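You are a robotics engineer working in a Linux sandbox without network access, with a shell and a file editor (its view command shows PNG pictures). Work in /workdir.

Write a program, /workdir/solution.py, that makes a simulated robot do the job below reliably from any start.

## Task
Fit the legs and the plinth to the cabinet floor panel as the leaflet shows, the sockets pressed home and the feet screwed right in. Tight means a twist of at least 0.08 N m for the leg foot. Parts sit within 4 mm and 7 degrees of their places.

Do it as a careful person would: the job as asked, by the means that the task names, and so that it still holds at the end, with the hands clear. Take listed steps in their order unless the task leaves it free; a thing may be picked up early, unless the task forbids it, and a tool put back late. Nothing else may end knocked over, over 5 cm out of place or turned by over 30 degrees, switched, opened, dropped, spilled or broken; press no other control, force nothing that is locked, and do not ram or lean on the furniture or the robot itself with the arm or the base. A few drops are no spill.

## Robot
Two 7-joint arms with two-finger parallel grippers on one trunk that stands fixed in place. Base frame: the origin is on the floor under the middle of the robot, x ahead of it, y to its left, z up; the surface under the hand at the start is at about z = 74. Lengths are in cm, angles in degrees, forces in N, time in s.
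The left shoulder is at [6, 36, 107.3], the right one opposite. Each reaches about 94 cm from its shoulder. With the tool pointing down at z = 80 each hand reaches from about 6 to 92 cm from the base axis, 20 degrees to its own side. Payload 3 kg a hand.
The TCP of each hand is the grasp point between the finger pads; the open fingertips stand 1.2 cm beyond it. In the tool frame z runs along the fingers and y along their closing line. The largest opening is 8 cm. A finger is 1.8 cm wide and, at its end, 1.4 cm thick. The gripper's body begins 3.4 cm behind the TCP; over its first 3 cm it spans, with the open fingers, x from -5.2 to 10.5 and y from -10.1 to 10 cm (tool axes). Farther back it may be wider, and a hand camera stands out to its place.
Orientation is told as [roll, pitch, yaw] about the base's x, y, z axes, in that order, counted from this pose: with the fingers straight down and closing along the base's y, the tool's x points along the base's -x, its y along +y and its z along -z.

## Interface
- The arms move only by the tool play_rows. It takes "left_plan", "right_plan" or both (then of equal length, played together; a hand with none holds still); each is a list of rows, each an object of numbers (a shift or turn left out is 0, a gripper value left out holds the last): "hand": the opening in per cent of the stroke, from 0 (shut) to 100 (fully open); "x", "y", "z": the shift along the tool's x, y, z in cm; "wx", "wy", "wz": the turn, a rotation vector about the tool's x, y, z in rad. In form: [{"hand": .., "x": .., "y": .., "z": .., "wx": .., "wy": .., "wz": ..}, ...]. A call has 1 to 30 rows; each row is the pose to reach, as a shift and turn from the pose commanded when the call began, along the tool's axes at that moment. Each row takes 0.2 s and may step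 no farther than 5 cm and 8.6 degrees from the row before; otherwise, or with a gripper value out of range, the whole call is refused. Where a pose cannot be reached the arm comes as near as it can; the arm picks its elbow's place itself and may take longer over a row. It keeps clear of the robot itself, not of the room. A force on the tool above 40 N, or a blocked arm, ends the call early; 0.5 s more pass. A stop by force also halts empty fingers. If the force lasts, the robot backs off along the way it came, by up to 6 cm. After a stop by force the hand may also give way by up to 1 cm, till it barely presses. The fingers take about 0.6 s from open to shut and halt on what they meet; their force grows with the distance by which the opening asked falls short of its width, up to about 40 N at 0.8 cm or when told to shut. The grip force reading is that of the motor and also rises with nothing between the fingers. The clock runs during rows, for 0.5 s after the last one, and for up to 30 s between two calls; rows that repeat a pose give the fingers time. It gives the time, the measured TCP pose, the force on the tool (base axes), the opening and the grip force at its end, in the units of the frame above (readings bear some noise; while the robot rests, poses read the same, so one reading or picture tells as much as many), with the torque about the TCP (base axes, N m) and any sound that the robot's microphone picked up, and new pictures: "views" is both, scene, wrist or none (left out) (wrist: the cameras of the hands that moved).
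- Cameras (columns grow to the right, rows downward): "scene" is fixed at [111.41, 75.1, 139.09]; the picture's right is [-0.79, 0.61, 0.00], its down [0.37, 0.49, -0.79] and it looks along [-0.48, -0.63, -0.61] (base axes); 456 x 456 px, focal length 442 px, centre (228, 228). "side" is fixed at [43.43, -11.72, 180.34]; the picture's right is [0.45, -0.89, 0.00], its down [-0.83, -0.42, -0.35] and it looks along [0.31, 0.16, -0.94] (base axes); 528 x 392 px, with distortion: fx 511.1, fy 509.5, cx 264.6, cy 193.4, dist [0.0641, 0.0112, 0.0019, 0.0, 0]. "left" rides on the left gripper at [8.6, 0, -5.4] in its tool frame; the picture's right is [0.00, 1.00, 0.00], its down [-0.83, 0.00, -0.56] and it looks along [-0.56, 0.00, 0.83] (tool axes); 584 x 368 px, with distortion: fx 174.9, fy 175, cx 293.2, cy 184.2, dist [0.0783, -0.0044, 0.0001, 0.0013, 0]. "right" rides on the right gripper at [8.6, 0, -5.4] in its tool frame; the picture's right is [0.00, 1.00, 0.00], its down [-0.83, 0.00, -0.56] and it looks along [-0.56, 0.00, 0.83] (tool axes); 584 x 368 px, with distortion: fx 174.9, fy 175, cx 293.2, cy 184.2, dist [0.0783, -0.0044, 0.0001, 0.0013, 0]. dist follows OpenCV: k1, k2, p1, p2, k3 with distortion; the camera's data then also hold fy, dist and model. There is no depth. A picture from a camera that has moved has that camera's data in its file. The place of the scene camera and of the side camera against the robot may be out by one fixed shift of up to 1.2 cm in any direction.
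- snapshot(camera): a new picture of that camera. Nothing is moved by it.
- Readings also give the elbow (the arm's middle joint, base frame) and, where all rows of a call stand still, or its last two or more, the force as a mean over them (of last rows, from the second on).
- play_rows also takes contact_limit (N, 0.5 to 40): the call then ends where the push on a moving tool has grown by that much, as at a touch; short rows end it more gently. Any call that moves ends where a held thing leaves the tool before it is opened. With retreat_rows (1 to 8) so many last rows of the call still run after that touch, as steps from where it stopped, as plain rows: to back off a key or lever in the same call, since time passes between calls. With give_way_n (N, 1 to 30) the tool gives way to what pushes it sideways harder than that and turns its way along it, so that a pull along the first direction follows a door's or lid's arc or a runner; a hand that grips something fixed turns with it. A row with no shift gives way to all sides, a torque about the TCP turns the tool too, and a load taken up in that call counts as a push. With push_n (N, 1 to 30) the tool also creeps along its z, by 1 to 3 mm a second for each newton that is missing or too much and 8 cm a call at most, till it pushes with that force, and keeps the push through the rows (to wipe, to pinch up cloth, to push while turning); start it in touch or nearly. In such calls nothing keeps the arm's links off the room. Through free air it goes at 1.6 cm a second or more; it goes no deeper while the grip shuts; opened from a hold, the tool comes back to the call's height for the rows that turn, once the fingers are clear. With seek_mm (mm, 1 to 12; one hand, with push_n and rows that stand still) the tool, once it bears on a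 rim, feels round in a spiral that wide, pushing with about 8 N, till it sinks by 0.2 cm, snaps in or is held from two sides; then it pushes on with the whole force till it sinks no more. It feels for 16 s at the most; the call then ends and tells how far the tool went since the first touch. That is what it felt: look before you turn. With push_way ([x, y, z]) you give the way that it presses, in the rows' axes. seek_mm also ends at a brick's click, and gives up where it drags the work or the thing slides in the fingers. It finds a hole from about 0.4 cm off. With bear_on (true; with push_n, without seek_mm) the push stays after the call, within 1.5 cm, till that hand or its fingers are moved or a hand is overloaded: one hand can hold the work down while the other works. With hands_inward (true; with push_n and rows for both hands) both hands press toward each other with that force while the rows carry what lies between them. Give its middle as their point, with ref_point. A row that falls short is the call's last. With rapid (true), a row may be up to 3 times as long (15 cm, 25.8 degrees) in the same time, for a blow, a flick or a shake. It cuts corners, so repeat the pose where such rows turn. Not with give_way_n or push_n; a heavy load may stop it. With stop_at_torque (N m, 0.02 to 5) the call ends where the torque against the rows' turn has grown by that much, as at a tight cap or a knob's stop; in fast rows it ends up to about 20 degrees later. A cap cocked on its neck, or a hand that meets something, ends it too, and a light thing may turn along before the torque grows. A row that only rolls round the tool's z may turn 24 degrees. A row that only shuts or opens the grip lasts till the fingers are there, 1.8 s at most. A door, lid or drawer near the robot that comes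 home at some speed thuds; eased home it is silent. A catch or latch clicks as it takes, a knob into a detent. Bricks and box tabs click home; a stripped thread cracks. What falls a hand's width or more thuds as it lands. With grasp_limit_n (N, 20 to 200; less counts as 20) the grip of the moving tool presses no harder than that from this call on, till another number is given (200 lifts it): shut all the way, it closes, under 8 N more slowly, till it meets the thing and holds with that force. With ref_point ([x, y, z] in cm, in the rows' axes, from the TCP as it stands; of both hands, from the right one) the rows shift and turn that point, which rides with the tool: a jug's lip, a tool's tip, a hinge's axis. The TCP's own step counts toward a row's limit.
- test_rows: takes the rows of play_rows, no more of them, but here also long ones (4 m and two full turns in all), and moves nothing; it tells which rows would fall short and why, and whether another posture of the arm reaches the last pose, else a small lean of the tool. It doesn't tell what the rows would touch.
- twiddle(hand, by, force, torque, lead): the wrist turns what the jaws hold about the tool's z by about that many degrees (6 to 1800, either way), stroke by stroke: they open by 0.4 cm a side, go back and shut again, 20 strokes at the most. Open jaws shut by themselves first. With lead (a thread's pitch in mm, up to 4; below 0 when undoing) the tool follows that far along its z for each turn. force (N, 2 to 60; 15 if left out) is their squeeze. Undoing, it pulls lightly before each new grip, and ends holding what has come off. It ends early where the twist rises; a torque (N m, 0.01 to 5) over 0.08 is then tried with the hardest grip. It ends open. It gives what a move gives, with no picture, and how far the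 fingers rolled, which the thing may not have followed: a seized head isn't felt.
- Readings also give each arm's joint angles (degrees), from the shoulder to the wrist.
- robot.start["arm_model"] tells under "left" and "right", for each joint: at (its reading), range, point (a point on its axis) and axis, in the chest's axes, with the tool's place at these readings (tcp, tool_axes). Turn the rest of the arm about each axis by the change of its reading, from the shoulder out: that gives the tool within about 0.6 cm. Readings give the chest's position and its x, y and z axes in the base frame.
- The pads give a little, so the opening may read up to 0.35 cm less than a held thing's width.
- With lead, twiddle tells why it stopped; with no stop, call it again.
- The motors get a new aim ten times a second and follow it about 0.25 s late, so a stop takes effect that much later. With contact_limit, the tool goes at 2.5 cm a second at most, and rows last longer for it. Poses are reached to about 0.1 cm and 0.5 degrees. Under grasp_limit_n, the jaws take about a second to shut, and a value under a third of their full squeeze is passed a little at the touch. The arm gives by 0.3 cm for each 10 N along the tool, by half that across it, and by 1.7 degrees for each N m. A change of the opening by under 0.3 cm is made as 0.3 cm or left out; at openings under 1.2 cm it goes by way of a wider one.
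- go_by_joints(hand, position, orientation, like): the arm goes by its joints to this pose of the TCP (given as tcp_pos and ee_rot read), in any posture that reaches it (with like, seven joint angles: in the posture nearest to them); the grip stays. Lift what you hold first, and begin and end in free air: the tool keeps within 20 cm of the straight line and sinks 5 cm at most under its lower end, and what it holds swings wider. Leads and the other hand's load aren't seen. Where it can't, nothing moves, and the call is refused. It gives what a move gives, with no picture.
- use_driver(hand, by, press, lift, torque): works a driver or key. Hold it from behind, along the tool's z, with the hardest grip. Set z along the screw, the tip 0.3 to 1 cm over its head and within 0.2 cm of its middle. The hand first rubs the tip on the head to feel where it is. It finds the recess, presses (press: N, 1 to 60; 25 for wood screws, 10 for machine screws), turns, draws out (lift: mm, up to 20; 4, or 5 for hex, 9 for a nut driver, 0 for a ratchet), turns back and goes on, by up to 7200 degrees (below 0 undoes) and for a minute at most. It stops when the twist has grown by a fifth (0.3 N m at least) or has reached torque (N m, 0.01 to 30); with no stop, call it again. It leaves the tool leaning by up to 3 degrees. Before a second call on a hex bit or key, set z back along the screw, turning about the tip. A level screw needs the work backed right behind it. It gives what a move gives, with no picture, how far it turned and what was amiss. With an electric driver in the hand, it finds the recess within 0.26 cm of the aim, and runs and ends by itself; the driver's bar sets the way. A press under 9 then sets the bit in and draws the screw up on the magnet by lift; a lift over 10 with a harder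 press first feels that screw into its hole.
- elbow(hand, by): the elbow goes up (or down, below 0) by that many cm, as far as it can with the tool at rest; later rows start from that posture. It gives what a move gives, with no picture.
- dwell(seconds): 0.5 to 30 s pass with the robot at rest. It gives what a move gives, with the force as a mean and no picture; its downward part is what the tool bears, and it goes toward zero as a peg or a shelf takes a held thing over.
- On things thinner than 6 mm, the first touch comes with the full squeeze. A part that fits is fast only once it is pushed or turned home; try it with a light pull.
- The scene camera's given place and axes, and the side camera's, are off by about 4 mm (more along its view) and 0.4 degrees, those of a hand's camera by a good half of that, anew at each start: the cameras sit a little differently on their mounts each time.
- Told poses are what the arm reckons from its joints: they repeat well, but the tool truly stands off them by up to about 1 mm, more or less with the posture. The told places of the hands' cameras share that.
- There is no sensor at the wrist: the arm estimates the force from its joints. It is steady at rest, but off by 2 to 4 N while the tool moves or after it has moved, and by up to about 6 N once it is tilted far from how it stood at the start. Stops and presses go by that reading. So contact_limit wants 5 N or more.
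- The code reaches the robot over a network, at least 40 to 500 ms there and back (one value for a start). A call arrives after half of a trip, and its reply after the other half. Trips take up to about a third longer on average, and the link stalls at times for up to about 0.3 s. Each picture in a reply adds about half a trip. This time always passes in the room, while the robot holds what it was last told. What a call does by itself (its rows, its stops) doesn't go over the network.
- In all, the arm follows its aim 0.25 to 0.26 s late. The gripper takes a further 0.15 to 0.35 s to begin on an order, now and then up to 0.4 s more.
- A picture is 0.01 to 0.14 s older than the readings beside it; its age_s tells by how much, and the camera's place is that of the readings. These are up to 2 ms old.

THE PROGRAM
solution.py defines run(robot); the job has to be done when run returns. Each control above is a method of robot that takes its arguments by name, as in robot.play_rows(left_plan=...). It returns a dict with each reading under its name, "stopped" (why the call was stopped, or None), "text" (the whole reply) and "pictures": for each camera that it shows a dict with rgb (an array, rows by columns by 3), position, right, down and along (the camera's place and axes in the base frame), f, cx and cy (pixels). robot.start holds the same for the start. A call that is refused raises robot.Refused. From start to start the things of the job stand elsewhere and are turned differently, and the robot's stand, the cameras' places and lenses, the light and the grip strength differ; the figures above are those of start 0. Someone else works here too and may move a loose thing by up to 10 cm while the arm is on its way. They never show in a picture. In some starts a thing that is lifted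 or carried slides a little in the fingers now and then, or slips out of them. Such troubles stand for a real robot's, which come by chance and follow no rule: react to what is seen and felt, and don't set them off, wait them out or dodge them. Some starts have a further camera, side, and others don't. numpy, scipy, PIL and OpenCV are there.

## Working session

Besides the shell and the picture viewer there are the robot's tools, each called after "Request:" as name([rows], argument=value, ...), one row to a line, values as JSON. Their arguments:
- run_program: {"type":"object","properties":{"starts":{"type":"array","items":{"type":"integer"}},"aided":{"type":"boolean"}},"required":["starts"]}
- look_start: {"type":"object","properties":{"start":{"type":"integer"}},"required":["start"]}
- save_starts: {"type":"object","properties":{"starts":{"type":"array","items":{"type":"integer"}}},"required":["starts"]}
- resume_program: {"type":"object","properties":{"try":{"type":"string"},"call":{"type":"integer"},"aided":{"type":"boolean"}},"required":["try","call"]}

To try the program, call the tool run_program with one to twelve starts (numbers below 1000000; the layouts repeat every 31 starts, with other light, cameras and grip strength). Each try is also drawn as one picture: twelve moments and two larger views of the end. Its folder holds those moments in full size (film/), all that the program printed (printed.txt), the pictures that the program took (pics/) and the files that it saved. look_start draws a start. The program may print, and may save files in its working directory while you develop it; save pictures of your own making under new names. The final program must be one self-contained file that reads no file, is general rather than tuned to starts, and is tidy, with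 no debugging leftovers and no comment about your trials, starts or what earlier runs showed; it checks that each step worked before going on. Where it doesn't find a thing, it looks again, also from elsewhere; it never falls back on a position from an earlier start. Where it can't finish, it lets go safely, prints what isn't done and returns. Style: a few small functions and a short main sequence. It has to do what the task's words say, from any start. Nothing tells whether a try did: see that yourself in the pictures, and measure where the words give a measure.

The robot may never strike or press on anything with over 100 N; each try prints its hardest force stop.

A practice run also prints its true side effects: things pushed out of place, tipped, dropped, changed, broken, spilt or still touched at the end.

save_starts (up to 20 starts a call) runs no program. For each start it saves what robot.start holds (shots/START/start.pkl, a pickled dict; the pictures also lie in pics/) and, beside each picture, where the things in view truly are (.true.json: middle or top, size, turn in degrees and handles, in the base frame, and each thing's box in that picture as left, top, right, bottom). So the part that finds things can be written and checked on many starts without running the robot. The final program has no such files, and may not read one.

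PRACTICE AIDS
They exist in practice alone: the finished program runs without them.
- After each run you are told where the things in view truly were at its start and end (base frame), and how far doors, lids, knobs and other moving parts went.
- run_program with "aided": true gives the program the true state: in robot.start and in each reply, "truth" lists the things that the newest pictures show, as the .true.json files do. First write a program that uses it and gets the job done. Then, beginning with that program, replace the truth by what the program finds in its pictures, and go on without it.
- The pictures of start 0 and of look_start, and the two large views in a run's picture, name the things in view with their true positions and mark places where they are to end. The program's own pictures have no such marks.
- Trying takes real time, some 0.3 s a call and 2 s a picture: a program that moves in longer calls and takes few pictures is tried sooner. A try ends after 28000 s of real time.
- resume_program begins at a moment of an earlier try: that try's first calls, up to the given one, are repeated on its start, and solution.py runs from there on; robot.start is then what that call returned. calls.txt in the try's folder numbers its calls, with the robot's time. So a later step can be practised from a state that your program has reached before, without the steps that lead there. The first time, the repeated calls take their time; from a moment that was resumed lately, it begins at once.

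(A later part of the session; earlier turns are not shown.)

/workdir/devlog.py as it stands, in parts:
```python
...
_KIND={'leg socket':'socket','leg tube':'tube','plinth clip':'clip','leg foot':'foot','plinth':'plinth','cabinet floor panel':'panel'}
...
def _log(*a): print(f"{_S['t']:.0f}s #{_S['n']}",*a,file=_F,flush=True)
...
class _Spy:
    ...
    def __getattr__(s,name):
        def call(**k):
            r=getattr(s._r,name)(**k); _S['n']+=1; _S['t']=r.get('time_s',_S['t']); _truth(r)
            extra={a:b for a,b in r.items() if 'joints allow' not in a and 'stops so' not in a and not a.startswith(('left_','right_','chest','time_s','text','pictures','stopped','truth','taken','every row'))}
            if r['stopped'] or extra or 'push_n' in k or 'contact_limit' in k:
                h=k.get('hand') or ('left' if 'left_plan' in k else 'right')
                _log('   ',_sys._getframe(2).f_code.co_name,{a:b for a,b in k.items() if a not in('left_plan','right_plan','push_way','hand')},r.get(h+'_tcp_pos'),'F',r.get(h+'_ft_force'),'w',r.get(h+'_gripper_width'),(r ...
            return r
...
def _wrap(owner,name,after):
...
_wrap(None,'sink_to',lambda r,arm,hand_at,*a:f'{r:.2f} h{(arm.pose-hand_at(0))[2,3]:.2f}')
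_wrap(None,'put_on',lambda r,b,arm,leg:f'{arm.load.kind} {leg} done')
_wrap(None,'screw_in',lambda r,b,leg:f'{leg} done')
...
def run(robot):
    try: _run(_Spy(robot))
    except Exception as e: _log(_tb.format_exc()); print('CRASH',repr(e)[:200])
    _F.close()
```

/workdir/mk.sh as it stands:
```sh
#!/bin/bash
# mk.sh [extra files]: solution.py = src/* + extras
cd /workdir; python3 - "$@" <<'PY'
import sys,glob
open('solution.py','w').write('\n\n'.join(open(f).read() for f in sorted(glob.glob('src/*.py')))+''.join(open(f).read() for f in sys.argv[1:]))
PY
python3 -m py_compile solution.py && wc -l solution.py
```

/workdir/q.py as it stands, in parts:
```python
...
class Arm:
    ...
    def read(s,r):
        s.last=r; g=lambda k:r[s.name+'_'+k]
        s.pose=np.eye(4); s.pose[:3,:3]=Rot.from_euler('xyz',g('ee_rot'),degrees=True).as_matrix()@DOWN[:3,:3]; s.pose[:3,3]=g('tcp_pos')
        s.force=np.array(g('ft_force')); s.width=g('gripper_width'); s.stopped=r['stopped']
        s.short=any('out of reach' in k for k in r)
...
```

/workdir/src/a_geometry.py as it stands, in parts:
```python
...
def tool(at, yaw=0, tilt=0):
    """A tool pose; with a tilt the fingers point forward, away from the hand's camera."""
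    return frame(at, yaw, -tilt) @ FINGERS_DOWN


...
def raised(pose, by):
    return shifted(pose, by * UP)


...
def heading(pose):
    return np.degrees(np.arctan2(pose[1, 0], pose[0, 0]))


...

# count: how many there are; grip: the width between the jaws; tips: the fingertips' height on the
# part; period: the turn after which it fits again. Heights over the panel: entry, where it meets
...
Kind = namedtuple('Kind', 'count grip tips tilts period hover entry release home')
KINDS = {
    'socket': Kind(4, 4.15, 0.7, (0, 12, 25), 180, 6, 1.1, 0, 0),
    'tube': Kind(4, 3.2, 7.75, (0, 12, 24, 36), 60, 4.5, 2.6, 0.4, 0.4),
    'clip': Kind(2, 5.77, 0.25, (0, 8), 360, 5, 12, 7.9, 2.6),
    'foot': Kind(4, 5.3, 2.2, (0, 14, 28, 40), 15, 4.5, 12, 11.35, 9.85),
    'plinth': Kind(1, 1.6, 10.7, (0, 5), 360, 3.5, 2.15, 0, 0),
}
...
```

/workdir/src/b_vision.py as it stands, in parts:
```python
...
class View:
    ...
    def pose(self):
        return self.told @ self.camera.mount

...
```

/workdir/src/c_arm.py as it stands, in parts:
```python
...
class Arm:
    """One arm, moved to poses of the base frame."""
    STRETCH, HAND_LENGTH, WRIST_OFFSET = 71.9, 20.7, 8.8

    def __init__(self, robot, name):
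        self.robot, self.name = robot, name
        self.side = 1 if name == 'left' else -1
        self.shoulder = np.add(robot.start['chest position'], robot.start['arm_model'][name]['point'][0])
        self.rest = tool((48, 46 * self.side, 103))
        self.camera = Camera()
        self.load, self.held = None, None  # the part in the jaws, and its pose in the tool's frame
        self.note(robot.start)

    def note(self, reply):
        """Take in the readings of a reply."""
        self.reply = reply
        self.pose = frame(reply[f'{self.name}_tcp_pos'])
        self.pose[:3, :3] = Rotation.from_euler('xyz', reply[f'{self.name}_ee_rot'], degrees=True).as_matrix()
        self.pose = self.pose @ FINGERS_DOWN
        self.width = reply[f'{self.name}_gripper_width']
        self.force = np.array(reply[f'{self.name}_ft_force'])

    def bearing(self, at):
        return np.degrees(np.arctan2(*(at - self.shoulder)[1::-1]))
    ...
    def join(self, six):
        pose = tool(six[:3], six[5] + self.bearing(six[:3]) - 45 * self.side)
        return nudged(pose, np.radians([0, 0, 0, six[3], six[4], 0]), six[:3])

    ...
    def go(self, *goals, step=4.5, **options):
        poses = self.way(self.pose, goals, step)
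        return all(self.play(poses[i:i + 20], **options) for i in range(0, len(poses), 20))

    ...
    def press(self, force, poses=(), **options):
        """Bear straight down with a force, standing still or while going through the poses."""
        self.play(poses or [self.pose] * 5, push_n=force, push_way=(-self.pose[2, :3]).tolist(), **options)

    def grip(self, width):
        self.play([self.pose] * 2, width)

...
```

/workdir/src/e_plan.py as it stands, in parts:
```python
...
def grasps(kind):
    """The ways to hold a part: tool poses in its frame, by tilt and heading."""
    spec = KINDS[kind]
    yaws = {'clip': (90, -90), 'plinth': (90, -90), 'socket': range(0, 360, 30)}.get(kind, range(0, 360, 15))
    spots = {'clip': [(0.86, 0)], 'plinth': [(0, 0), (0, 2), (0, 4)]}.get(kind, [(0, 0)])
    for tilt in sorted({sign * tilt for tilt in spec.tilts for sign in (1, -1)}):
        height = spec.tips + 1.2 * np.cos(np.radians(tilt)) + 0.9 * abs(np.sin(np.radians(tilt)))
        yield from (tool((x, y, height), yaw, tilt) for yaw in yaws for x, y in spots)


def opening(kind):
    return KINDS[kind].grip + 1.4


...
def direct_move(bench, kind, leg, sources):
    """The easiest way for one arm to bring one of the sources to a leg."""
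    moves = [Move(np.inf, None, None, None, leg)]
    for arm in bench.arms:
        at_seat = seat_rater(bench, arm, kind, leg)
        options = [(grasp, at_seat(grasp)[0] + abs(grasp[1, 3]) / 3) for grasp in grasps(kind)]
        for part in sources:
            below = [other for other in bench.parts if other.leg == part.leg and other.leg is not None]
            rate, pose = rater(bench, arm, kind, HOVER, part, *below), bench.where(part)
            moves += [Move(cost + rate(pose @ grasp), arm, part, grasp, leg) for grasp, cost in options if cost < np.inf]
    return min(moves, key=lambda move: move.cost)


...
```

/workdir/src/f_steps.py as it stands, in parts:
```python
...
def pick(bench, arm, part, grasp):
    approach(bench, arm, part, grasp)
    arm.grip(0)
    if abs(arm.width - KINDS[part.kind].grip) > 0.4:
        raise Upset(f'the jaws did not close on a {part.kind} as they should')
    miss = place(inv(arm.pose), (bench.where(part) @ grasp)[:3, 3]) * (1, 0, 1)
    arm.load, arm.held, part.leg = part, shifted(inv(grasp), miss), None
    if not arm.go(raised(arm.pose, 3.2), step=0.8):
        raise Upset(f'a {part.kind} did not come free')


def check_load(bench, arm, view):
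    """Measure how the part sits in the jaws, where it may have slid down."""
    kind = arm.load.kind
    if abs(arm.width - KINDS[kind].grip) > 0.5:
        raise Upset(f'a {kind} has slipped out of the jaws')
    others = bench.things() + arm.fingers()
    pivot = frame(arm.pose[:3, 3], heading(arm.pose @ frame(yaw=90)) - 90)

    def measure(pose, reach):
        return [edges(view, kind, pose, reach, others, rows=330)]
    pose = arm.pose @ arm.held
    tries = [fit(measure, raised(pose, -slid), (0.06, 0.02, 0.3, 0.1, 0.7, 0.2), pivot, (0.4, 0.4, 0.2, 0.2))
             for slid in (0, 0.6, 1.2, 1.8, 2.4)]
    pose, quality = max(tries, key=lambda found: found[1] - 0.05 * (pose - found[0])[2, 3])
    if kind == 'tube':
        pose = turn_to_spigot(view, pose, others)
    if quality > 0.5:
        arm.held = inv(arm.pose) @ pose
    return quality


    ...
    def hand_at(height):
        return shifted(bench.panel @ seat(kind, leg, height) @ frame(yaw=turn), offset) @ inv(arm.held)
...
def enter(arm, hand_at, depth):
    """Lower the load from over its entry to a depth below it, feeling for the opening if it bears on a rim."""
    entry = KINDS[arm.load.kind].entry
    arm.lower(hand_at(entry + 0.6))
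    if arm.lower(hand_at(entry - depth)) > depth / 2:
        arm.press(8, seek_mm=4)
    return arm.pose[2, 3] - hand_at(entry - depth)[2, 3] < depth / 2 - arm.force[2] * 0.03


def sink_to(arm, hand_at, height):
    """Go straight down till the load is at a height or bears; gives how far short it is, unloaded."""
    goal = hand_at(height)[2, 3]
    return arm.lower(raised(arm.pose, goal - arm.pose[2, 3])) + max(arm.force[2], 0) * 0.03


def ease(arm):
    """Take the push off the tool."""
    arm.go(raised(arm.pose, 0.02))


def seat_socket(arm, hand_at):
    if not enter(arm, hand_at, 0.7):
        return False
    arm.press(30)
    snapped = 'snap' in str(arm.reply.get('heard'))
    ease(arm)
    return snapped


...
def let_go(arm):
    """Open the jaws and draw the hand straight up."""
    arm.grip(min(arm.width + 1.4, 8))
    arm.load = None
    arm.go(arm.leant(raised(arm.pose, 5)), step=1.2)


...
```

```bash
cd /workdir && python3 - <<'E'
import re
p='src/f_steps.py'; s=open(p).read()
s=s.replace("""    return arm.pose[2, 3] - hand_at(entry - depth)[2, 3] < depth / 2 - arm.force[2] * 0.03
""","""    return arm.pose[2, 3] - hand_at(entry - depth)[2, 3] < depth / 2
""")
s=s.replace("""gives how far short it is, unloaded.\"\"\"""","""gives how far short it is.\"\"\"""")
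s=s.replace(" + max(arm.force[2], 0) * 0.03","")
s=s.replace("if not enter(arm, hand_at, 0.7):\n        return False\n    arm.press(30)","if not enter(arm, hand_at, 0.45):\n        return False\n    arm.press(30)")
open(p,'w').write(s)
E
./mk.sh devlog.py
```

```text
1093 solution.py
```

Request:
run_program(starts=[0,8], aided=true)

```text
start 0: the program ran to its end; ended at 151 s after 69 calls; force stops 0; side effects: ul socket1 is still touched; picture: runs/014_start0/film.png
truly, at the start (base frame, cm): cabinet floor panel middle [69.9, 10.8, 74.9], turned -86.0 degrees; leg tube middle [86.5, -13.9, 80.2], turned -100.0 degrees; leg tube middle [85.4, -19.8, 80.2], turned -100.0 degrees; leg tube middle [84.3, -25.7, 80.2], turned -100.0 degrees; leg tube middle [83.2, -31.6, 80.2], turned -100.0 degrees; plinth clip middle [81.3, 44.1, 77.1], turned -80.0 degrees; plinth clip middle [82.9, 35.3, 77.1], turned -80.0 degrees; plinth middle [72.7, 49.7, 83.6], turned 10.0 degrees; leg socket middle [64.7, 41.1, 77.1], turned -80.0 degrees; leg foot middle [67.5, -14.5, 76.1], turned -100.0 degrees; leg socket middle [66.3, 32.2, 77.1], turned -80.0 degrees; leg foot middle [68.9, -35.0, 75.8], turned -85.0 degrees; leg socket middle [72.5, 42.5, 77.1], turned -80.0 degrees; leg foot middle [76.4, -16.1, 76.1], turned -100.0 degrees; leg socket middle [74.2, 33.7, 77.1], turned -80.0 degrees; leg foot middle [65.7, -24.3, 76.1], turned -123.0 degrees
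truly, at the end (base frame, cm): cabinet floor panel middle [75.4, 5.5, 91.5], turned -17.0 degrees; leg tube middle [86.5, -13.9, 80.2], turned -100.0 degrees; leg tube middle [85.4, -19.8, 80.2], turned -100.0 degrees; leg tube middle [84.3, -25.7, 80.2], turned -100.0 degrees; leg tube middle [83.2, -31.6, 80.2], turned -100.0 degrees; plinth clip middle [81.3, 44.1, 77.1], turned -80.0 degrees; plinth clip middle [82.9, 35.3, 77.1], turned -80.0 degrees; plinth middle [72.7, 49.7, 83.6], turned 10.0 degrees; leg socket middle [64.7, 41.1, 77.1], turned -80.0 degrees; leg foot middle [67.5, -14.5, 76.1], turned -100.0 degrees; leg socket middle [69.4, 5.6, 103.3], turned -17.0 degrees; leg foot middle [68.9, -35.0, 75.8], turned -85.0 degrees; leg socket middle [72.5, 42.5, 77.1], turned -80.0 degrees; leg foot middle [76.4, -16.1, 76.1], turned -100.0 degrees; leg socket middle [74.2, 33.7, 77.1], turned -80.0 degrees; leg foot middle [65.7, -24.3, 76.1], turned -123.0 degrees
CRASH Upset('the panel was not found again')

start 8: the program ran to its end; ended at 99 s after 48 calls; force stops 0; side effects: ul socket3 is still touched; picture: runs/014_start8/film.png
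truly, at the start (base frame, cm): cabinet floor panel middle [69.2, 7.0, 74.9], turned -92.0 degrees; leg tube middle [85.0, -11.7, 80.2], turned -90.0 degrees; leg tube middle [85.1, -17.7, 80.2], turned -90.0 degrees; leg tube middle [85.1, -23.7, 80.2], turned -90.0 degrees; leg tube middle [85.2, -29.7, 80.2], turned -90.0 degrees; plinth clip middle [79.1, 39.5, 77.1], turned -106.0 degrees; plinth clip middle [76.5, 30.9, 77.1], turned -106.0 degrees; plinth middle [74.0, 48.4, 83.6], turned -16.0 degrees; leg socket middle [62.9, 44.3, 77.1], turned -106.0 degrees; leg foot middle [66.6, -15.8, 76.1], turned -90.0 degrees; leg socket middle [60.4, 35.6, 77.1], turned -106.0 degrees; leg foot middle [73.2, -35.2, 75.8], turned -140.0 degrees; leg socket middle [70.6, 42.0, 77.1], turned -106.0 degrees; leg foot middle [75.6, -15.8, 76.1], turned -90.0 degrees; leg socket middle [68.0, 33.4, 77.1], turned -106.0 degrees; leg foot middle [75.6, -25.8, 76.1], turned -90.0 degrees
truly, at the end (base frame, cm): cabinet floor panel middle [69.2, 7.0, 74.9], turned -92.0 degrees; leg tube middle [85.0, -11.7, 80.2], turned -90.0 degrees; leg tube middle [85.1, -17.7, 80.2], turned -90.0 degrees; leg tube middle [85.1, -23.7, 80.2], turned -90.0 degrees; leg tube middle [85.2, -29.7, 80.2], turned -90.0 degrees; plinth clip middle [79.1, 39.5, 77.1], turned -106.0 degrees; plinth clip middle [76.5, 30.9, 77.1], turned -106.0 degrees; plinth middle [74.0, 48.4, 83.6], turned -16.0 degrees; leg socket middle [62.9, 44.3, 77.1], turned -106.0 degrees; leg foot middle [66.6, -15.8, 76.1], turned -90.0 degrees; leg socket middle [60.4, 35.6, 77.1], turned -106.0 degrees; leg foot middle [73.2, -35.2, 75.8], turned -140.0 degrees; leg socket middle [70.6, 42.0, 77.1],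 turned -106.0 degrees; leg foot middle [75.6, -15.8, 76.1], turned -90.0 degrees; leg socket middle [68.0, 33.3, 77.2], turned -106.0 degrees; leg foot middle [75.6, -25.8, 76.1], turned -90.0 degrees
CRASH Upset('the jaws did not close on a socket as they should')
```

```bash
cd /workdir && cut -c1-330 runs/014_start0/log.txt | head -30; echo; cut -c1-330 runs/014_start8/log.txt | head -12; tail -25 runs/014_start0/calls.txt | cut -c1-250
```

```text
40s #21 find_panel err[-0.01 -0.06 -0.  ] yaw0.6 lean0.0/0
82s #41 survey foot[ 67.6 -14.5  76.6] tube[ 86.4 -13.8  81.7] tube[ 85.4 -19.7  81.7] foot[ 76.4 -16.1  76.6] socket[74.1 33.7 77. ] socket[66.1 32.3 77. ] socket[72.5 42.5 77. ] foot[ 65.7 -24.3  76.6] tube[ 83.3 -31.5  81.6] tube[ 84.3 -25.6  81.6] foot[ 68.9 -35.4  76.2]L55 socket[64.5 41.1 77.1] clip[82.8 35.3 77.1] clip[81
82s #41 next_move socket [66.15 32.27 76.36] -> leg 2 left tilt 0 cost 0.0
111s #48     <genexpr> {'contact_limit': 8} [66.35, 32.23, 78.29] F [-1.8, -0.8, -1.1] w 5.59  
111s #48 approach v18 err[0.   0.07 0.  ] yaw0.5 lean0.0/0
117s #52 check_load v19 q1.00 w4.15 err[ 0.03 -0.01  0.07] yaw-0.4 lean0.0/0
117s #52 follow_panel q1.00 err[ 0.01 -0.03 -0.  ] yaw0.4 lean0.0/0
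121s #53     <genexpr> {'contact_limit': 8} [59.6, 18.8, 79.33] F [-0.3, -0.4, -0.3] w 4.15  
123s #54     <genexpr> {'contact_limit': 8} [59.61, 18.79, 78.5] F [-0.3, 1.3, 1.1] w 4.15 stopped in row 3 (left hand): the force on the tool changed by as much as w 
124s #55     <genexpr> {'contact_limit': 8} [59.59, 18.79, 78.5] F [0.8, 0.3, 5.5] w 4.15  
124s #55 enter True h0.86
126s #56     press {'push_n': 30} [59.61, 18.76, 77.84] F [-3.9, 1.6, 23.3] w 4.15  
126s #57     <genexpr> {} [59.61, 18.77, 77.68] F [-3.0, 1.2, 20.5] w 4.15  {'heard': 'snap'}
129s #60 check_load v20 q0.51 w4.15 err[ 0.37 -0.2  -0.46] yaw0.6 lean0.9/13
129s #60 follow_panel q0.02 err[ 1.01 -0.53 -4.3 ] yaw0.4 lean0.0/13
151s #69 UPSET in refind_panel the panel was not found again
151s #69 Traceback (most recent call last):
  File "solution.py", line 1091, in run
    try: _run(_Spy(robot))
         ~~~~^^^^^^^^^^^^^
  File "solution.py", line 1020, in run
    fit_parts(bench, 'socket', (2, 3, 0, 1))
    ~~~~~~~~~^^^^^^^^^^^^^^^^^^^^^^^^^^^^^^^
  File "solution.py", line 990, in fit_parts
    put_on(bench, move.arm, move.leg)
    ~~~~~~^^^^^^^^^^^^^^^^^^^^^^^^^^^
  File "solution.py", line 1068, in g
    try: r=f(*a,**k)
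           ~^^^^^^^^
  File "solution.py", line 968, in put_on

37s #21 find_panel err[-0.07 -0.03 -0.  ] yaw-0.1 lean0.0/0
74s #41 survey foot[ 75.6 -25.8  76.6] tube[ 85.1 -29.7  81.6] tube[ 85.  -17.7  81.6] socket[67.9 33.3 77. ] tube[ 85.1 -23.7  81.6] socket[60.2 35.6 77. ] foot[ 75.5 -15.8  76.6] tube[ 84.9 -11.7  81.7] clip[76.3 30.8 77.1] foot[ 66.6 -15.9  76.6] socket[62.8 44.2 77.1] clip[78.9 39.5 77.1] foot[ 73.1 -35.7  76.2]L55
74s #41 next_move socket [67.94 33.33 76.36] -> leg 2 left tilt 0 cost 0.0
98s #47     <genexpr> {'contact_limit': 8} [68.06, 33.25, 78.3] F [0.6, -0.2, 0.8] w 5.61  
98s #47 approach v18 err[ 0.07 -0.17  0.01] yaw-0.3 lean0.0/0
99s #48 Traceback (most recent call last):
  File "solution.py", line 1091, in run
    try: _run(_Spy(robot))
         ~~~~^^^^^^^^^^^^^
  File "solution.py", line 1020, in run
    fit_parts(bench, 'socket', (2, 3, 0, 1))
    ~~~~~~~~~^^^^^^^^^^^^^^^^^^^^^^^^^^^^^^^
45 106.8 s play_rows
46 107.1 s snapshot
47 108.4 s play_rows
48 111.2 s play_rows
49 113.4 s play_rows
50 115.2 s play_rows
51 117.0 s play_rows
52 117.2 s snapshot
53 121.1 s play_rows
54 122.8 s play_rows
55 123.8 s play_rows
56 125.5 s play_rows
57 126.5 s play_rows
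58 128.1 s play_rows
59 129.3 s play_rows
60 129.5 s snapshot
61 132.0 s play_rows
62 132.3 s snapshot
63 136.4 s play_rows
64 136.7 s snapshot
65 140.9 s play_rows
66 141.1 s snapshot
67 147.2 s play_rows
68 150.8 s play_rows
69 151.1 s snapshot
```

View /workdir/runs/014_start0/film.png

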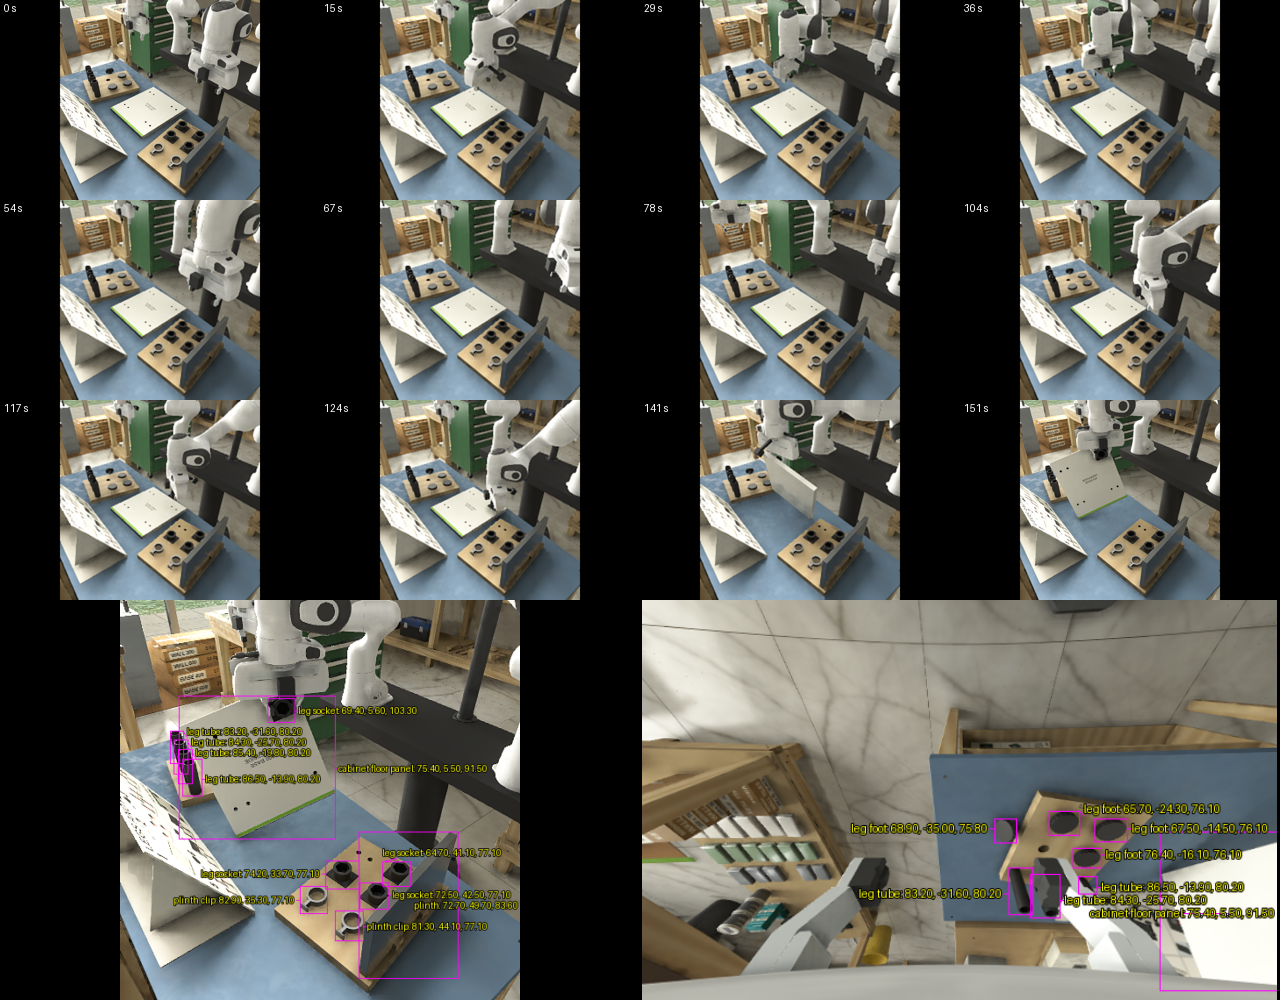

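```bash
cd /workdir; tail -12 runs/014_start8/log.txt | cut -c1-200; ls runs/014_start8/pics | tail -3; ls runs | head -80 | tr '\n' ' '
```

```text
    try: _run(_Spy(robot))
         ~~~~^^^^^^^^^^^^^
  File "solution.py", line 1020, in run
    fit_parts(bench, 'socket', (2, 3, 0, 1))
    ~~~~~~~~~^^^^^^^^^^^^^^^^^^^^^^^^^^^^^^^
  File "solution.py", line 989, in fit_parts
    pick(bench, move.arm, move.part, move.grasp)
    ~~~~^^^^^^^^^^^^^^^^^^^^^^^^^^^^^^^^^^^^^^^^
  File "solution.py", line 826, in pick
    raise Upset(f'the jaws did not close on a {part.kind} as they should')
<run_path>.Upset: the jaws did not close on a socket as they should

052_right.png
057_left.json
057_left.png
003_start0 004_start0 005_start0 006_start0 007_start0 008_start0 009_start0 010_start0 011_start1 011_start11 011_start15 011_start25 011_start4 011_start6 012_start0 012_start17 012_start25 012_start4 012_start6 012_start8 013_start0 014_start0 014_start8 
```

View /workdir/runs/014_start8/film.png

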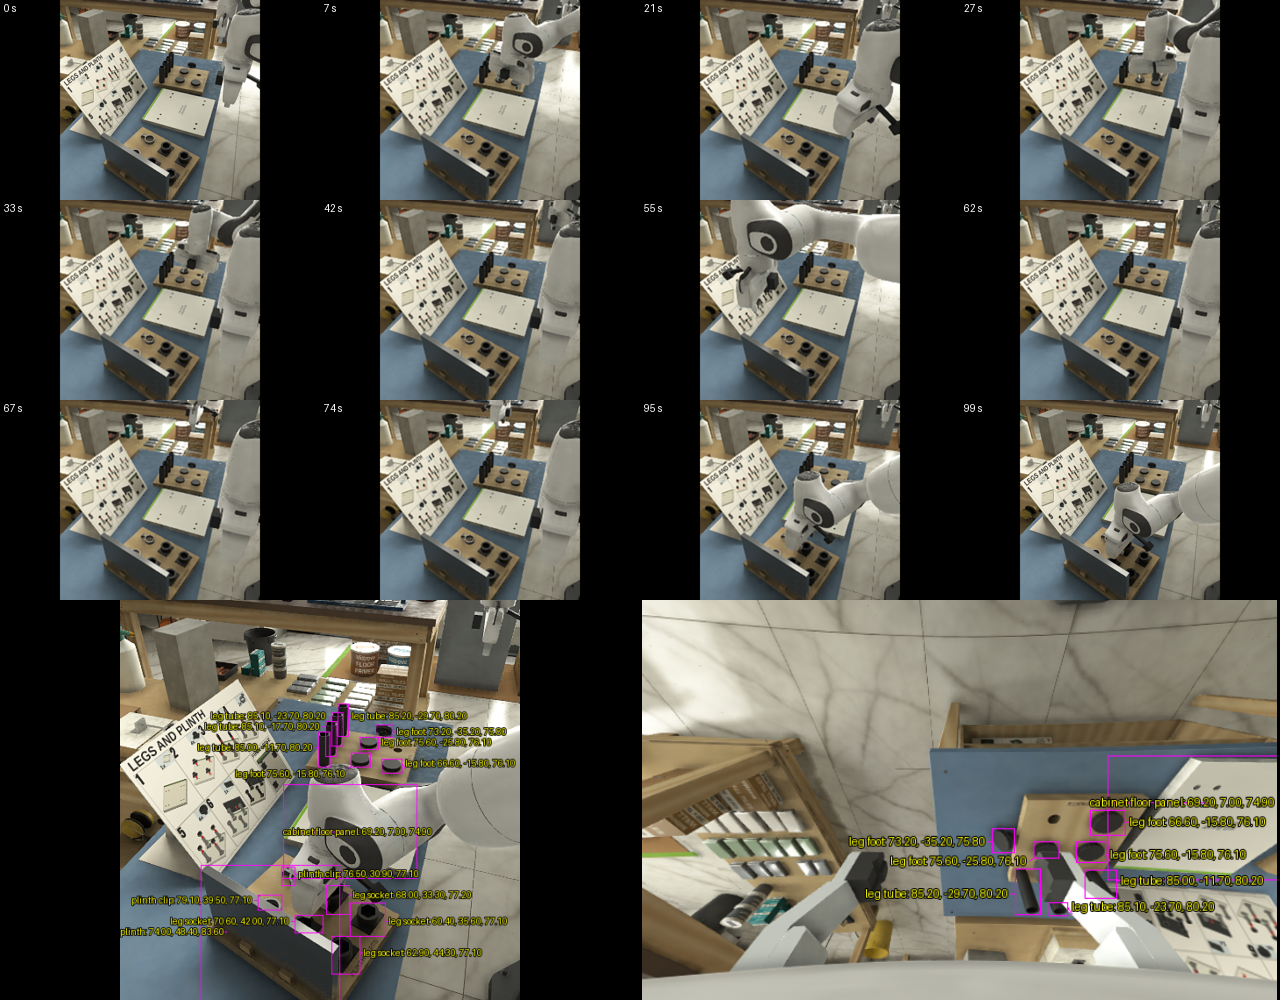

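```bash
cd /workdir && cat > solution.py <<'E'
def run(robot):
    def p(tag,r): print(tag, r['time_s'], r['left_tcp_pos'], r['left_ee_rot'], 'F', r['left_ft_force'], 'w', r['left_gripper_width'], r['left_finger_force'], (r.get('stopped') or '')[:50])
    p('start', robot.start)
    p('still', robot.play_rows(left_plan=[{}]*3))
    p('down.3', robot.play_rows(left_plan=[{'z':.3}]*2))
    p('still', robot.play_rows(left_plan=[{}]*3))
    p('down.3', robot.play_rows(left_plan=[{'z':.3}]*2))
    p('still', robot.play_rows(left_plan=[{}]*3))
    p('up.02', robot.play_rows(left_plan=[{'z':-.02}]))
    p('up.6', robot.play_rows(left_plan=[{'z':-.6}]))
    p('push30', robot.play_rows(left_plan=[{}]*5,push_n=30))
    p('still', robot.play_rows(left_plan=[{}]*3))
    p('push30', robot.play_rows(left_plan=[{}]*15,push_n=30))
    p('still', robot.play_rows(left_plan=[{}]*3))
    p('up.5', robot.play_rows(left_plan=[{'z':-.5}]))
    p('up.5', robot.play_rows(left_plan=[{'z':-.5}]))
    p('up.5', robot.play_rows(left_plan=[{'z':-.5}]))
    p('up.5', robot.play_rows(left_plan=[{'z':-.5}]))
    p('touch', robot.play_rows(left_plan=[{'z':.4*i} for i in range(1,8)],contact_limit=8))
    p('still', robot.play_rows(left_plan=[{}]*3))
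    p('up1', robot.play_rows(left_plan=[{'z':-1}]))
E
```

```text
(no output)
```

Request:
resume_program(try="014_start8", call=48)

```text
start 8: the program ran to its end; ended at 119 s after 18 calls; force stops 0; side effects: ul socket3 is still touched; picture: runs/015_start8/film.png
truly, at the start (base frame, cm): cabinet floor panel middle [69.2, 7.0, 74.9], turned -92.0 degrees; leg tube middle [85.0, -11.7, 80.2], turned -90.0 degrees; leg tube middle [85.1, -17.7, 80.2], turned -90.0 degrees; leg tube middle [85.1, -23.7, 80.2], turned -90.0 degrees; leg tube middle [85.2, -29.7, 80.2], turned -90.0 degrees; plinth clip middle [79.1, 39.5, 77.1], turned -106.0 degrees; plinth clip middle [76.5, 30.9, 77.1], turned -106.0 degrees; plinth middle [74.0, 48.4, 83.6], turned -16.0 degrees; leg socket middle [62.9, 44.3, 77.1], turned -106.0 degrees; leg foot middle [66.6, -15.8, 76.1], turned -90.0 degrees; leg socket middle [60.4, 35.6, 77.1], turned -106.0 degrees; leg foot middle [73.2, -35.2, 75.8], turned -140.0 degrees; leg socket middle [70.6, 42.0, 77.1], turned -106.0 degrees; leg foot middle [75.6, -15.8, 76.1], turned -90.0 degrees; leg socket middle [68.0, 33.4, 77.1], turned -106.0 degrees; leg foot middle [75.6, -25.8, 76.1], turned -90.0 degrees
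truly, at the end (base frame, cm): cabinet floor panel middle [69.2, 7.0, 74.9], turned -92.0 degrees; leg tube middle [85.0, -11.7, 80.2], turned -90.0 degrees; leg tube middle [85.1, -17.7, 80.2], turned -90.0 degrees; leg tube middle [85.1, -23.7, 80.2], turned -90.0 degrees; leg tube middle [85.2, -29.7, 80.2], turned -90.0 degrees; plinth clip middle [79.0, 39.5, 77.1], turned -106.0 degrees; plinth clip middle [76.5, 30.8, 77.1], turned -106.0 degrees; plinth middle [73.9, 48.2, 83.6], turned -16.0 degrees; leg socket middle [62.8, 44.0, 77.1], turned -106.0 degrees; leg foot middle [66.6, -15.8, 76.1], turned -90.0 degrees; leg socket middle [60.2, 35.3, 77.1], turned -106.0 degrees; leg foot middle [73.2, -35.2, 75.8], turned -140.0 degrees; leg socket middle [70.5, 41.9, 77.1], turned -106.0 degrees; leg foot middle [75.6, -15.8, 76.1], turned -90.0 degrees; leg socket middle [67.8, 33.3, 78.1], turned -106.0 degrees; leg foot middle [75.6, -25.8, 76.1], turned -90.0 degrees
start 98.8 [68.1, 33.26, 78.24] [0.2, 0.0, -16.5] F [0.7, -0.8, 1.0] w 3.61 34.8 
still 100.0 [68.11, 33.26, 78.24] [0.2, 0.0, -16.5] F [0.8, -0.7, 1.0] w 3.61 35.1 
down.3 100.9 [68.13, 33.27, 78.22] [0.2, 0.1, -16.5] F [0.7, -0.6, 5.6] w 3.61 35.5 
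still 102.1 [68.17, 33.26, 78.22] [0.2, 0.0, -16.5] F [0.0, -0.7, 9.1] w 3.61 35.4 
down.3 103.0 [68.2, 33.23, 78.23] [0.2, 0.0, -16.5] F [-3.9, 0.9, 13.8] w 3.61 35.3 
still 104.2 [68.2, 33.23, 78.23] [0.1, -0.1, -16.4] F [-2.8, -0.6, 11.5] w 3.61 35.2 
up.02 104.9 [68.2, 33.22, 78.23] [0.2, -0.2, -16.4] F [-1.7, 1.7, 8.8] w 3.61 35.1 
up.6 105.7 [68.05, 33.31, 78.26] [0.2, 0.0, -16.5] F [-0.3, -0.7, -0.7] w 3.61 35.4 
push30 107.3 [68.23, 33.26, 78.23] [0.2, -0.3, -16.5] F [-10.2, 2.3, 29.7] w 3.61 34.5 
still 108.4 [68.23, 33.26, 78.22] [0.3, -0.5, -16.5] F [-10.6, 2.0, 29.0] w 3.61 35.3 
push30 112.0 [68.29, 33.05, 78.03] [0.3, -0.6, -16.5] F [-7.9, -0.9, 28.7] w 3.61 35.2 
still 113.1 [68.31, 33.08, 78.03] [0.2, -0.6, -16.5] F [-7.2, 0.3, 30.6] w 3.61 35.0 
up.5 113.9 [68.32, 33.09, 78.03] [0.2, -0.6, -16.4] F [-0.9, -1.3, 17.5] w 3.61 34.8 
up.5 114.7 [68.27, 33.14, 78.04] [0.2, -0.6, -16.5] F [1.8, -1.3, 7.0] w 3.61 34.7 
up.5 115.4 [68.14, 33.26, 78.13] [0.3, -0.2, -16.4] F [3.8, -1.2, -0.6] w 3.61 35.0 
up.5 116.2 [68.11, 33.25, 78.54] [0.2, 0.1, -16.5] F [0.0, -0.1, -1.1] w 3.61 34.4 
touch 117.5 [68.16, 33.27, 78.04] [0.2, -0.2, -16.5] F [0.1, -0.5, -0.3] w 3.61 35.3 stopped in row 4 (left hand): the force on the too
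still 118.7 [68.07, 33.25, 78.04] [0.2, -0.3, -16.4] F [1.8, -0.9, -0.2] w 3.61 34.8 
up1 119.4 [68.03, 33.19, 78.99] [0.2, -0.2, -16.4] F [-0.1, -1.2, -1.9] w 3.61 34.5
```

```bash
cd /workdir
python3 - <<'E'
def sub(p,a,b,n=1):
    s=open(p).read(); assert s.count(a)>=1,(p,a); open(p,'w').write(s.replace(a,b))
g='src/a_geometry.py'; c='src/c_arm.py'; f='src/f_steps.py'; e='src/e_plan.py'
sub(g,"Kind(4, 4.15, 0.7,","Kind(4, (3.3, 4.4), 0.7,")
sub(g,"Kind(4, 3.2, 7.75","Kind(4, (2.8, 3.5), 7.75")
sub(g,"Kind(2, 5.77, 0.25","Kind(2, (5.4, 6.1), 0.25")
sub(g,"Kind(4, 5.3, 2.2","Kind(4, (4.8, 5.6), 2.2")
sub(g,"Kind(1, 1.6, 10.7","Kind(1, (1.2, 1.9), 10.7")
sub(g,"grip: the width between the jaws","grip: the least and most width between the jaws")
sub(e,"return KINDS[kind].grip + 1.4","return KINDS[kind].grip[1] + 1.1")
sub(e,"options = [(grasp, at_seat(grasp)[0] + abs(grasp[1, 3]) / 3) for grasp in grasps(kind)]",
      "options = [(grasp, at_seat(grasp)[0] + cost) for grasp, cost in grasps(kind)]")
sub(e,"yield from (tool((x, y, height), yaw, tilt) for yaw in yaws for x, y in spots)",
"""for yaw, (x, y) in itertools.product(yaws, spots):
            on_corners = kind == 'socket' and yaw % 60 > 0
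            yield tool((x, y, height), yaw, tilt), y / 3 + on_corners""")
sub(e,'"""The ways to hold a part: tool poses in its frame, by tilt and heading."""','"""The ways to hold a part: tool poses in its frame, each with what speaks against it."""')
sub(c,"        self.note(robot.start)","        self.sounds = ''\n        self.note(robot.start)")
sub(c,"        self.force = np.array(reply[f'{self.name}_ft_force'])\n","        self.force = np.array(reply[f'{self.name}_ft_force'])\n        self.sounds += str(reply.get('heard', ''))\n")
sub(c,"    def grip(self, width):","""    def ease(self):
        \"\"\"Take the push off the tool.\"\"\"
        for _ in range(2):
            if self.force[2] > 4:
                self.go(raised(self.pose, self.force[2] / self.STIFFNESS))

    def holds(self, kind):
        least, most = KINDS[kind].grip
        return least < self.width < most

    def grip(self, width):""")
sub(c,"STRETCH, HAND_LENGTH, WRIST_OFFSET = 71.9, 20.7, 8.8","STRETCH, HAND_LENGTH, WRIST_OFFSET, STIFFNESS = 71.9, 20.7, 8.8, 24")
sub(c,"poses or [self.pose] * 5","poses or [self.pose] * 10")
sub(f,"if abs(arm.width - KINDS[part.kind].grip) > 0.4:","if not arm.holds(part.kind):")
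sub(f,"if abs(arm.width - KINDS[kind].grip) > 0.5:","if not arm.holds(kind):")
sub(f,'''def ease(arm):
    """Take the push off the tool."""
    arm.go(raised(arm.pose, 0.02))


''','')
sub(f,"""    arm.press(30)
    snapped = 'snap' in str(arm.reply.get('heard'))
    ease(arm)
    return snapped
""","""    arm.sounds = ''
    arm.press(30)
    if 'snap' not in arm.sounds:
        arm.press(30)
    arm.ease()
    return True
""")
sub(f,"    arm.grip(min(arm.width + 1.4, 8))","    arm.ease()\n    arm.grip(min(arm.width + 1.4, 8))")
d='devlog.py'
sub(d,"if r['stopped'] or extra or 'push_n' in k or 'contact_limit' in k:","if r['stopped'] or extra or 'push_n' in k or _sys._getframe(2).f_code.co_name=='grip':")
sub(d,"_sys._getframe(2).f_code.co_name,{a","_sys._getframe(2).f_code.co_name.replace('<genexpr>','go'),{a")
sub(d,"(r['stopped'] or '')[:75]","(r['stopped'] or '').replace('the force on the tool changed by as much as','dF')[:60]")
sub(d,"_log(_tb.format_exc());","_log('CRASH',repr(e),' <- '.join(f'{f.name}:{f.lineno}' for f in _tb.extract_tb(e.__traceback__)[::-1] if f.name!='g'));")
sub(d,"_wrap(None,'put_on',","_wrap(None,'let_go',lambda r,arm:' '.join(f\"{_KIND.get(t['name'])}{np.array(t['centre'])}y{t['yaw']}t{t['tilt']}\" for t in _S['truth'] if _KIND.get(t['name']) and norm((t['centre']-arm.pose[:3,3])[:2])<3.5))\n_wrap(None,'put_on',")
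E
./mk.sh devlog.py
```

```text
1106 solution.py
```

Request:
run_program(starts=[0,8], aided=true)

```text
start 0: the program ran to its end; ended at 446 s after 206 calls; force stops 0; side effects: ul tube1 is still touched; picture: runs/016_start0/film.png
truly, at the start (base frame, cm): cabinet floor panel middle [69.9, 10.8, 74.9], turned -86.0 degrees; leg tube middle [86.5, -13.9, 80.2], turned -100.0 degrees; leg tube middle [85.4, -19.8, 80.2], turned -100.0 degrees; leg tube middle [84.3, -25.7, 80.2], turned -100.0 degrees; leg tube middle [83.2, -31.6, 80.2], turned -100.0 degrees; plinth clip middle [81.3, 44.1, 77.1], turned -80.0 degrees; plinth clip middle [82.9, 35.3, 77.1], turned -80.0 degrees; plinth middle [72.7, 49.7, 83.6], turned 10.0 degrees; leg socket middle [64.7, 41.1, 77.1], turned -80.0 degrees; leg foot middle [67.5, -14.5, 76.1], turned -100.0 degrees; leg socket middle [66.3, 32.2, 77.1], turned -80.0 degrees; leg foot middle [68.9, -35.0, 75.8], turned -85.0 degrees; leg socket middle [72.5, 42.5, 77.1], turned -80.0 degrees; leg foot middle [76.4, -16.1, 76.1], turned -100.0 degrees; leg socket middle [74.2, 33.7, 77.1], turned -80.0 degrees; leg foot middle [65.7, -24.3, 76.1], turned -123.0 degrees
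truly, at the end (base frame, cm): cabinet floor panel middle [68.3, 10.6, 74.9], turned -85.0 degrees; leg tube middle [86.5, -13.9, 80.2], turned -100.0 degrees; leg tube middle [58.0, 18.5, 86.8], turned -89.0 degrees; leg tube middle [75.0, 20.1, 82.0], turned -86.0 degrees; leg tube middle [76.6, 2.6, 82.0], turned -85.0 degrees; plinth clip middle [81.3, 44.1, 77.1], turned -80.0 degrees; plinth clip middle [82.9, 35.3, 77.1], turned -80.0 degrees; plinth middle [72.7, 49.7, 83.6], turned 10.0 degrees; leg socket middle [76.6, 2.6, 76.5], turned 95.0 degrees; leg foot middle [67.5, -14.5, 76.1], turned -100.0 degrees; leg socket middle [59.5, 1.0, 76.6], turned -85.0 degrees; leg foot middle [68.9, -35.0, 75.8], turned -85.0 degrees; leg socket middle [75.0, 20.1, 76.5], turned 95.0 degrees; leg foot middle [76.4, -16.1, 76.1], turned -100.0 degrees; leg socket middle [57.9, 18.5, 76.5], turned -85.0 degrees; leg foot middle [65.7, -24.3, 76.1], turned -123.0 degrees
CRASH Upset('a tube did not go into its place')

start 8: the program ran to its end; ended at 186 s after 82 calls; force stops 1, the hardest at 40 N; side effects: ul plinth is still touched; picture: runs/016_start8/film.png
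truly, at the start (base frame, cm): cabinet floor panel middle [69.2, 7.0, 74.9], turned -92.0 degrees; leg tube middle [85.0, -11.7, 80.2], turned -90.0 degrees; leg tube middle [85.1, -17.7, 80.2], turned -90.0 degrees; leg tube middle [85.1, -23.7, 80.2], turned -90.0 degrees; leg tube middle [85.2, -29.7, 80.2], turned -90.0 degrees; plinth clip middle [79.1, 39.5, 77.1], turned -106.0 degrees; plinth clip middle [76.5, 30.9, 77.1], turned -106.0 degrees; plinth middle [74.0, 48.4, 83.6], turned -16.0 degrees; leg socket middle [62.9, 44.3, 77.1], turned -106.0 degrees; leg foot middle [66.6, -15.8, 76.1], turned -90.0 degrees; leg socket middle [60.4, 35.6, 77.1], turned -106.0 degrees; leg foot middle [73.2, -35.2, 75.8], turned -140.0 degrees; leg socket middle [70.6, 42.0, 77.1], turned -106.0 degrees; leg foot middle [75.6, -15.8, 76.1], turned -90.0 degrees; leg socket middle [68.0, 33.4, 77.1], turned -106.0 degrees; leg foot middle [75.6, -25.8, 76.1], turned -90.0 degrees
truly, at the end (base frame, cm): cabinet floor panel middle [66.9, 8.2, 74.9], turned -93.0 degrees; leg tube middle [85.0, -11.7, 80.2], turned -90.0 degrees; leg tube middle [85.1, -17.7, 80.2], turned -90.0 degrees; leg tube middle [85.1, -23.7, 80.2], turned -90.0 degrees; leg tube middle [85.2, -29.7, 80.2], turned -90.0 degrees; plinth clip middle [79.1, 39.8, 77.1], turned -107.0 degrees; plinth clip middle [76.5, 31.4, 77.1], turned -107.0 degrees; plinth middle [74.2, 49.2, 83.7], turned -17.0 degrees; leg socket middle [62.9, 44.7, 77.1], turned -107.0 degrees; leg foot middle [66.6, -15.8, 76.1], turned -90.0 degrees; leg socket middle [56.8, -0.1, 76.6], turned -92.0 degrees; leg foot middle [73.2, -35.2, 75.8], turned -140.0 degrees; leg socket middle [70.6, 42.4, 77.1], turned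 -107.0 degrees; leg foot middle [75.6, -15.8, 76.1], turned -90.0 degrees; leg socket middle [57.6, 17.5, 76.6], turned -93.0 degrees; leg foot middle [75.6, -25.8, 76.1], turned -90.0 degrees
CRASH Upset('the left hand was stopped on its way')
```

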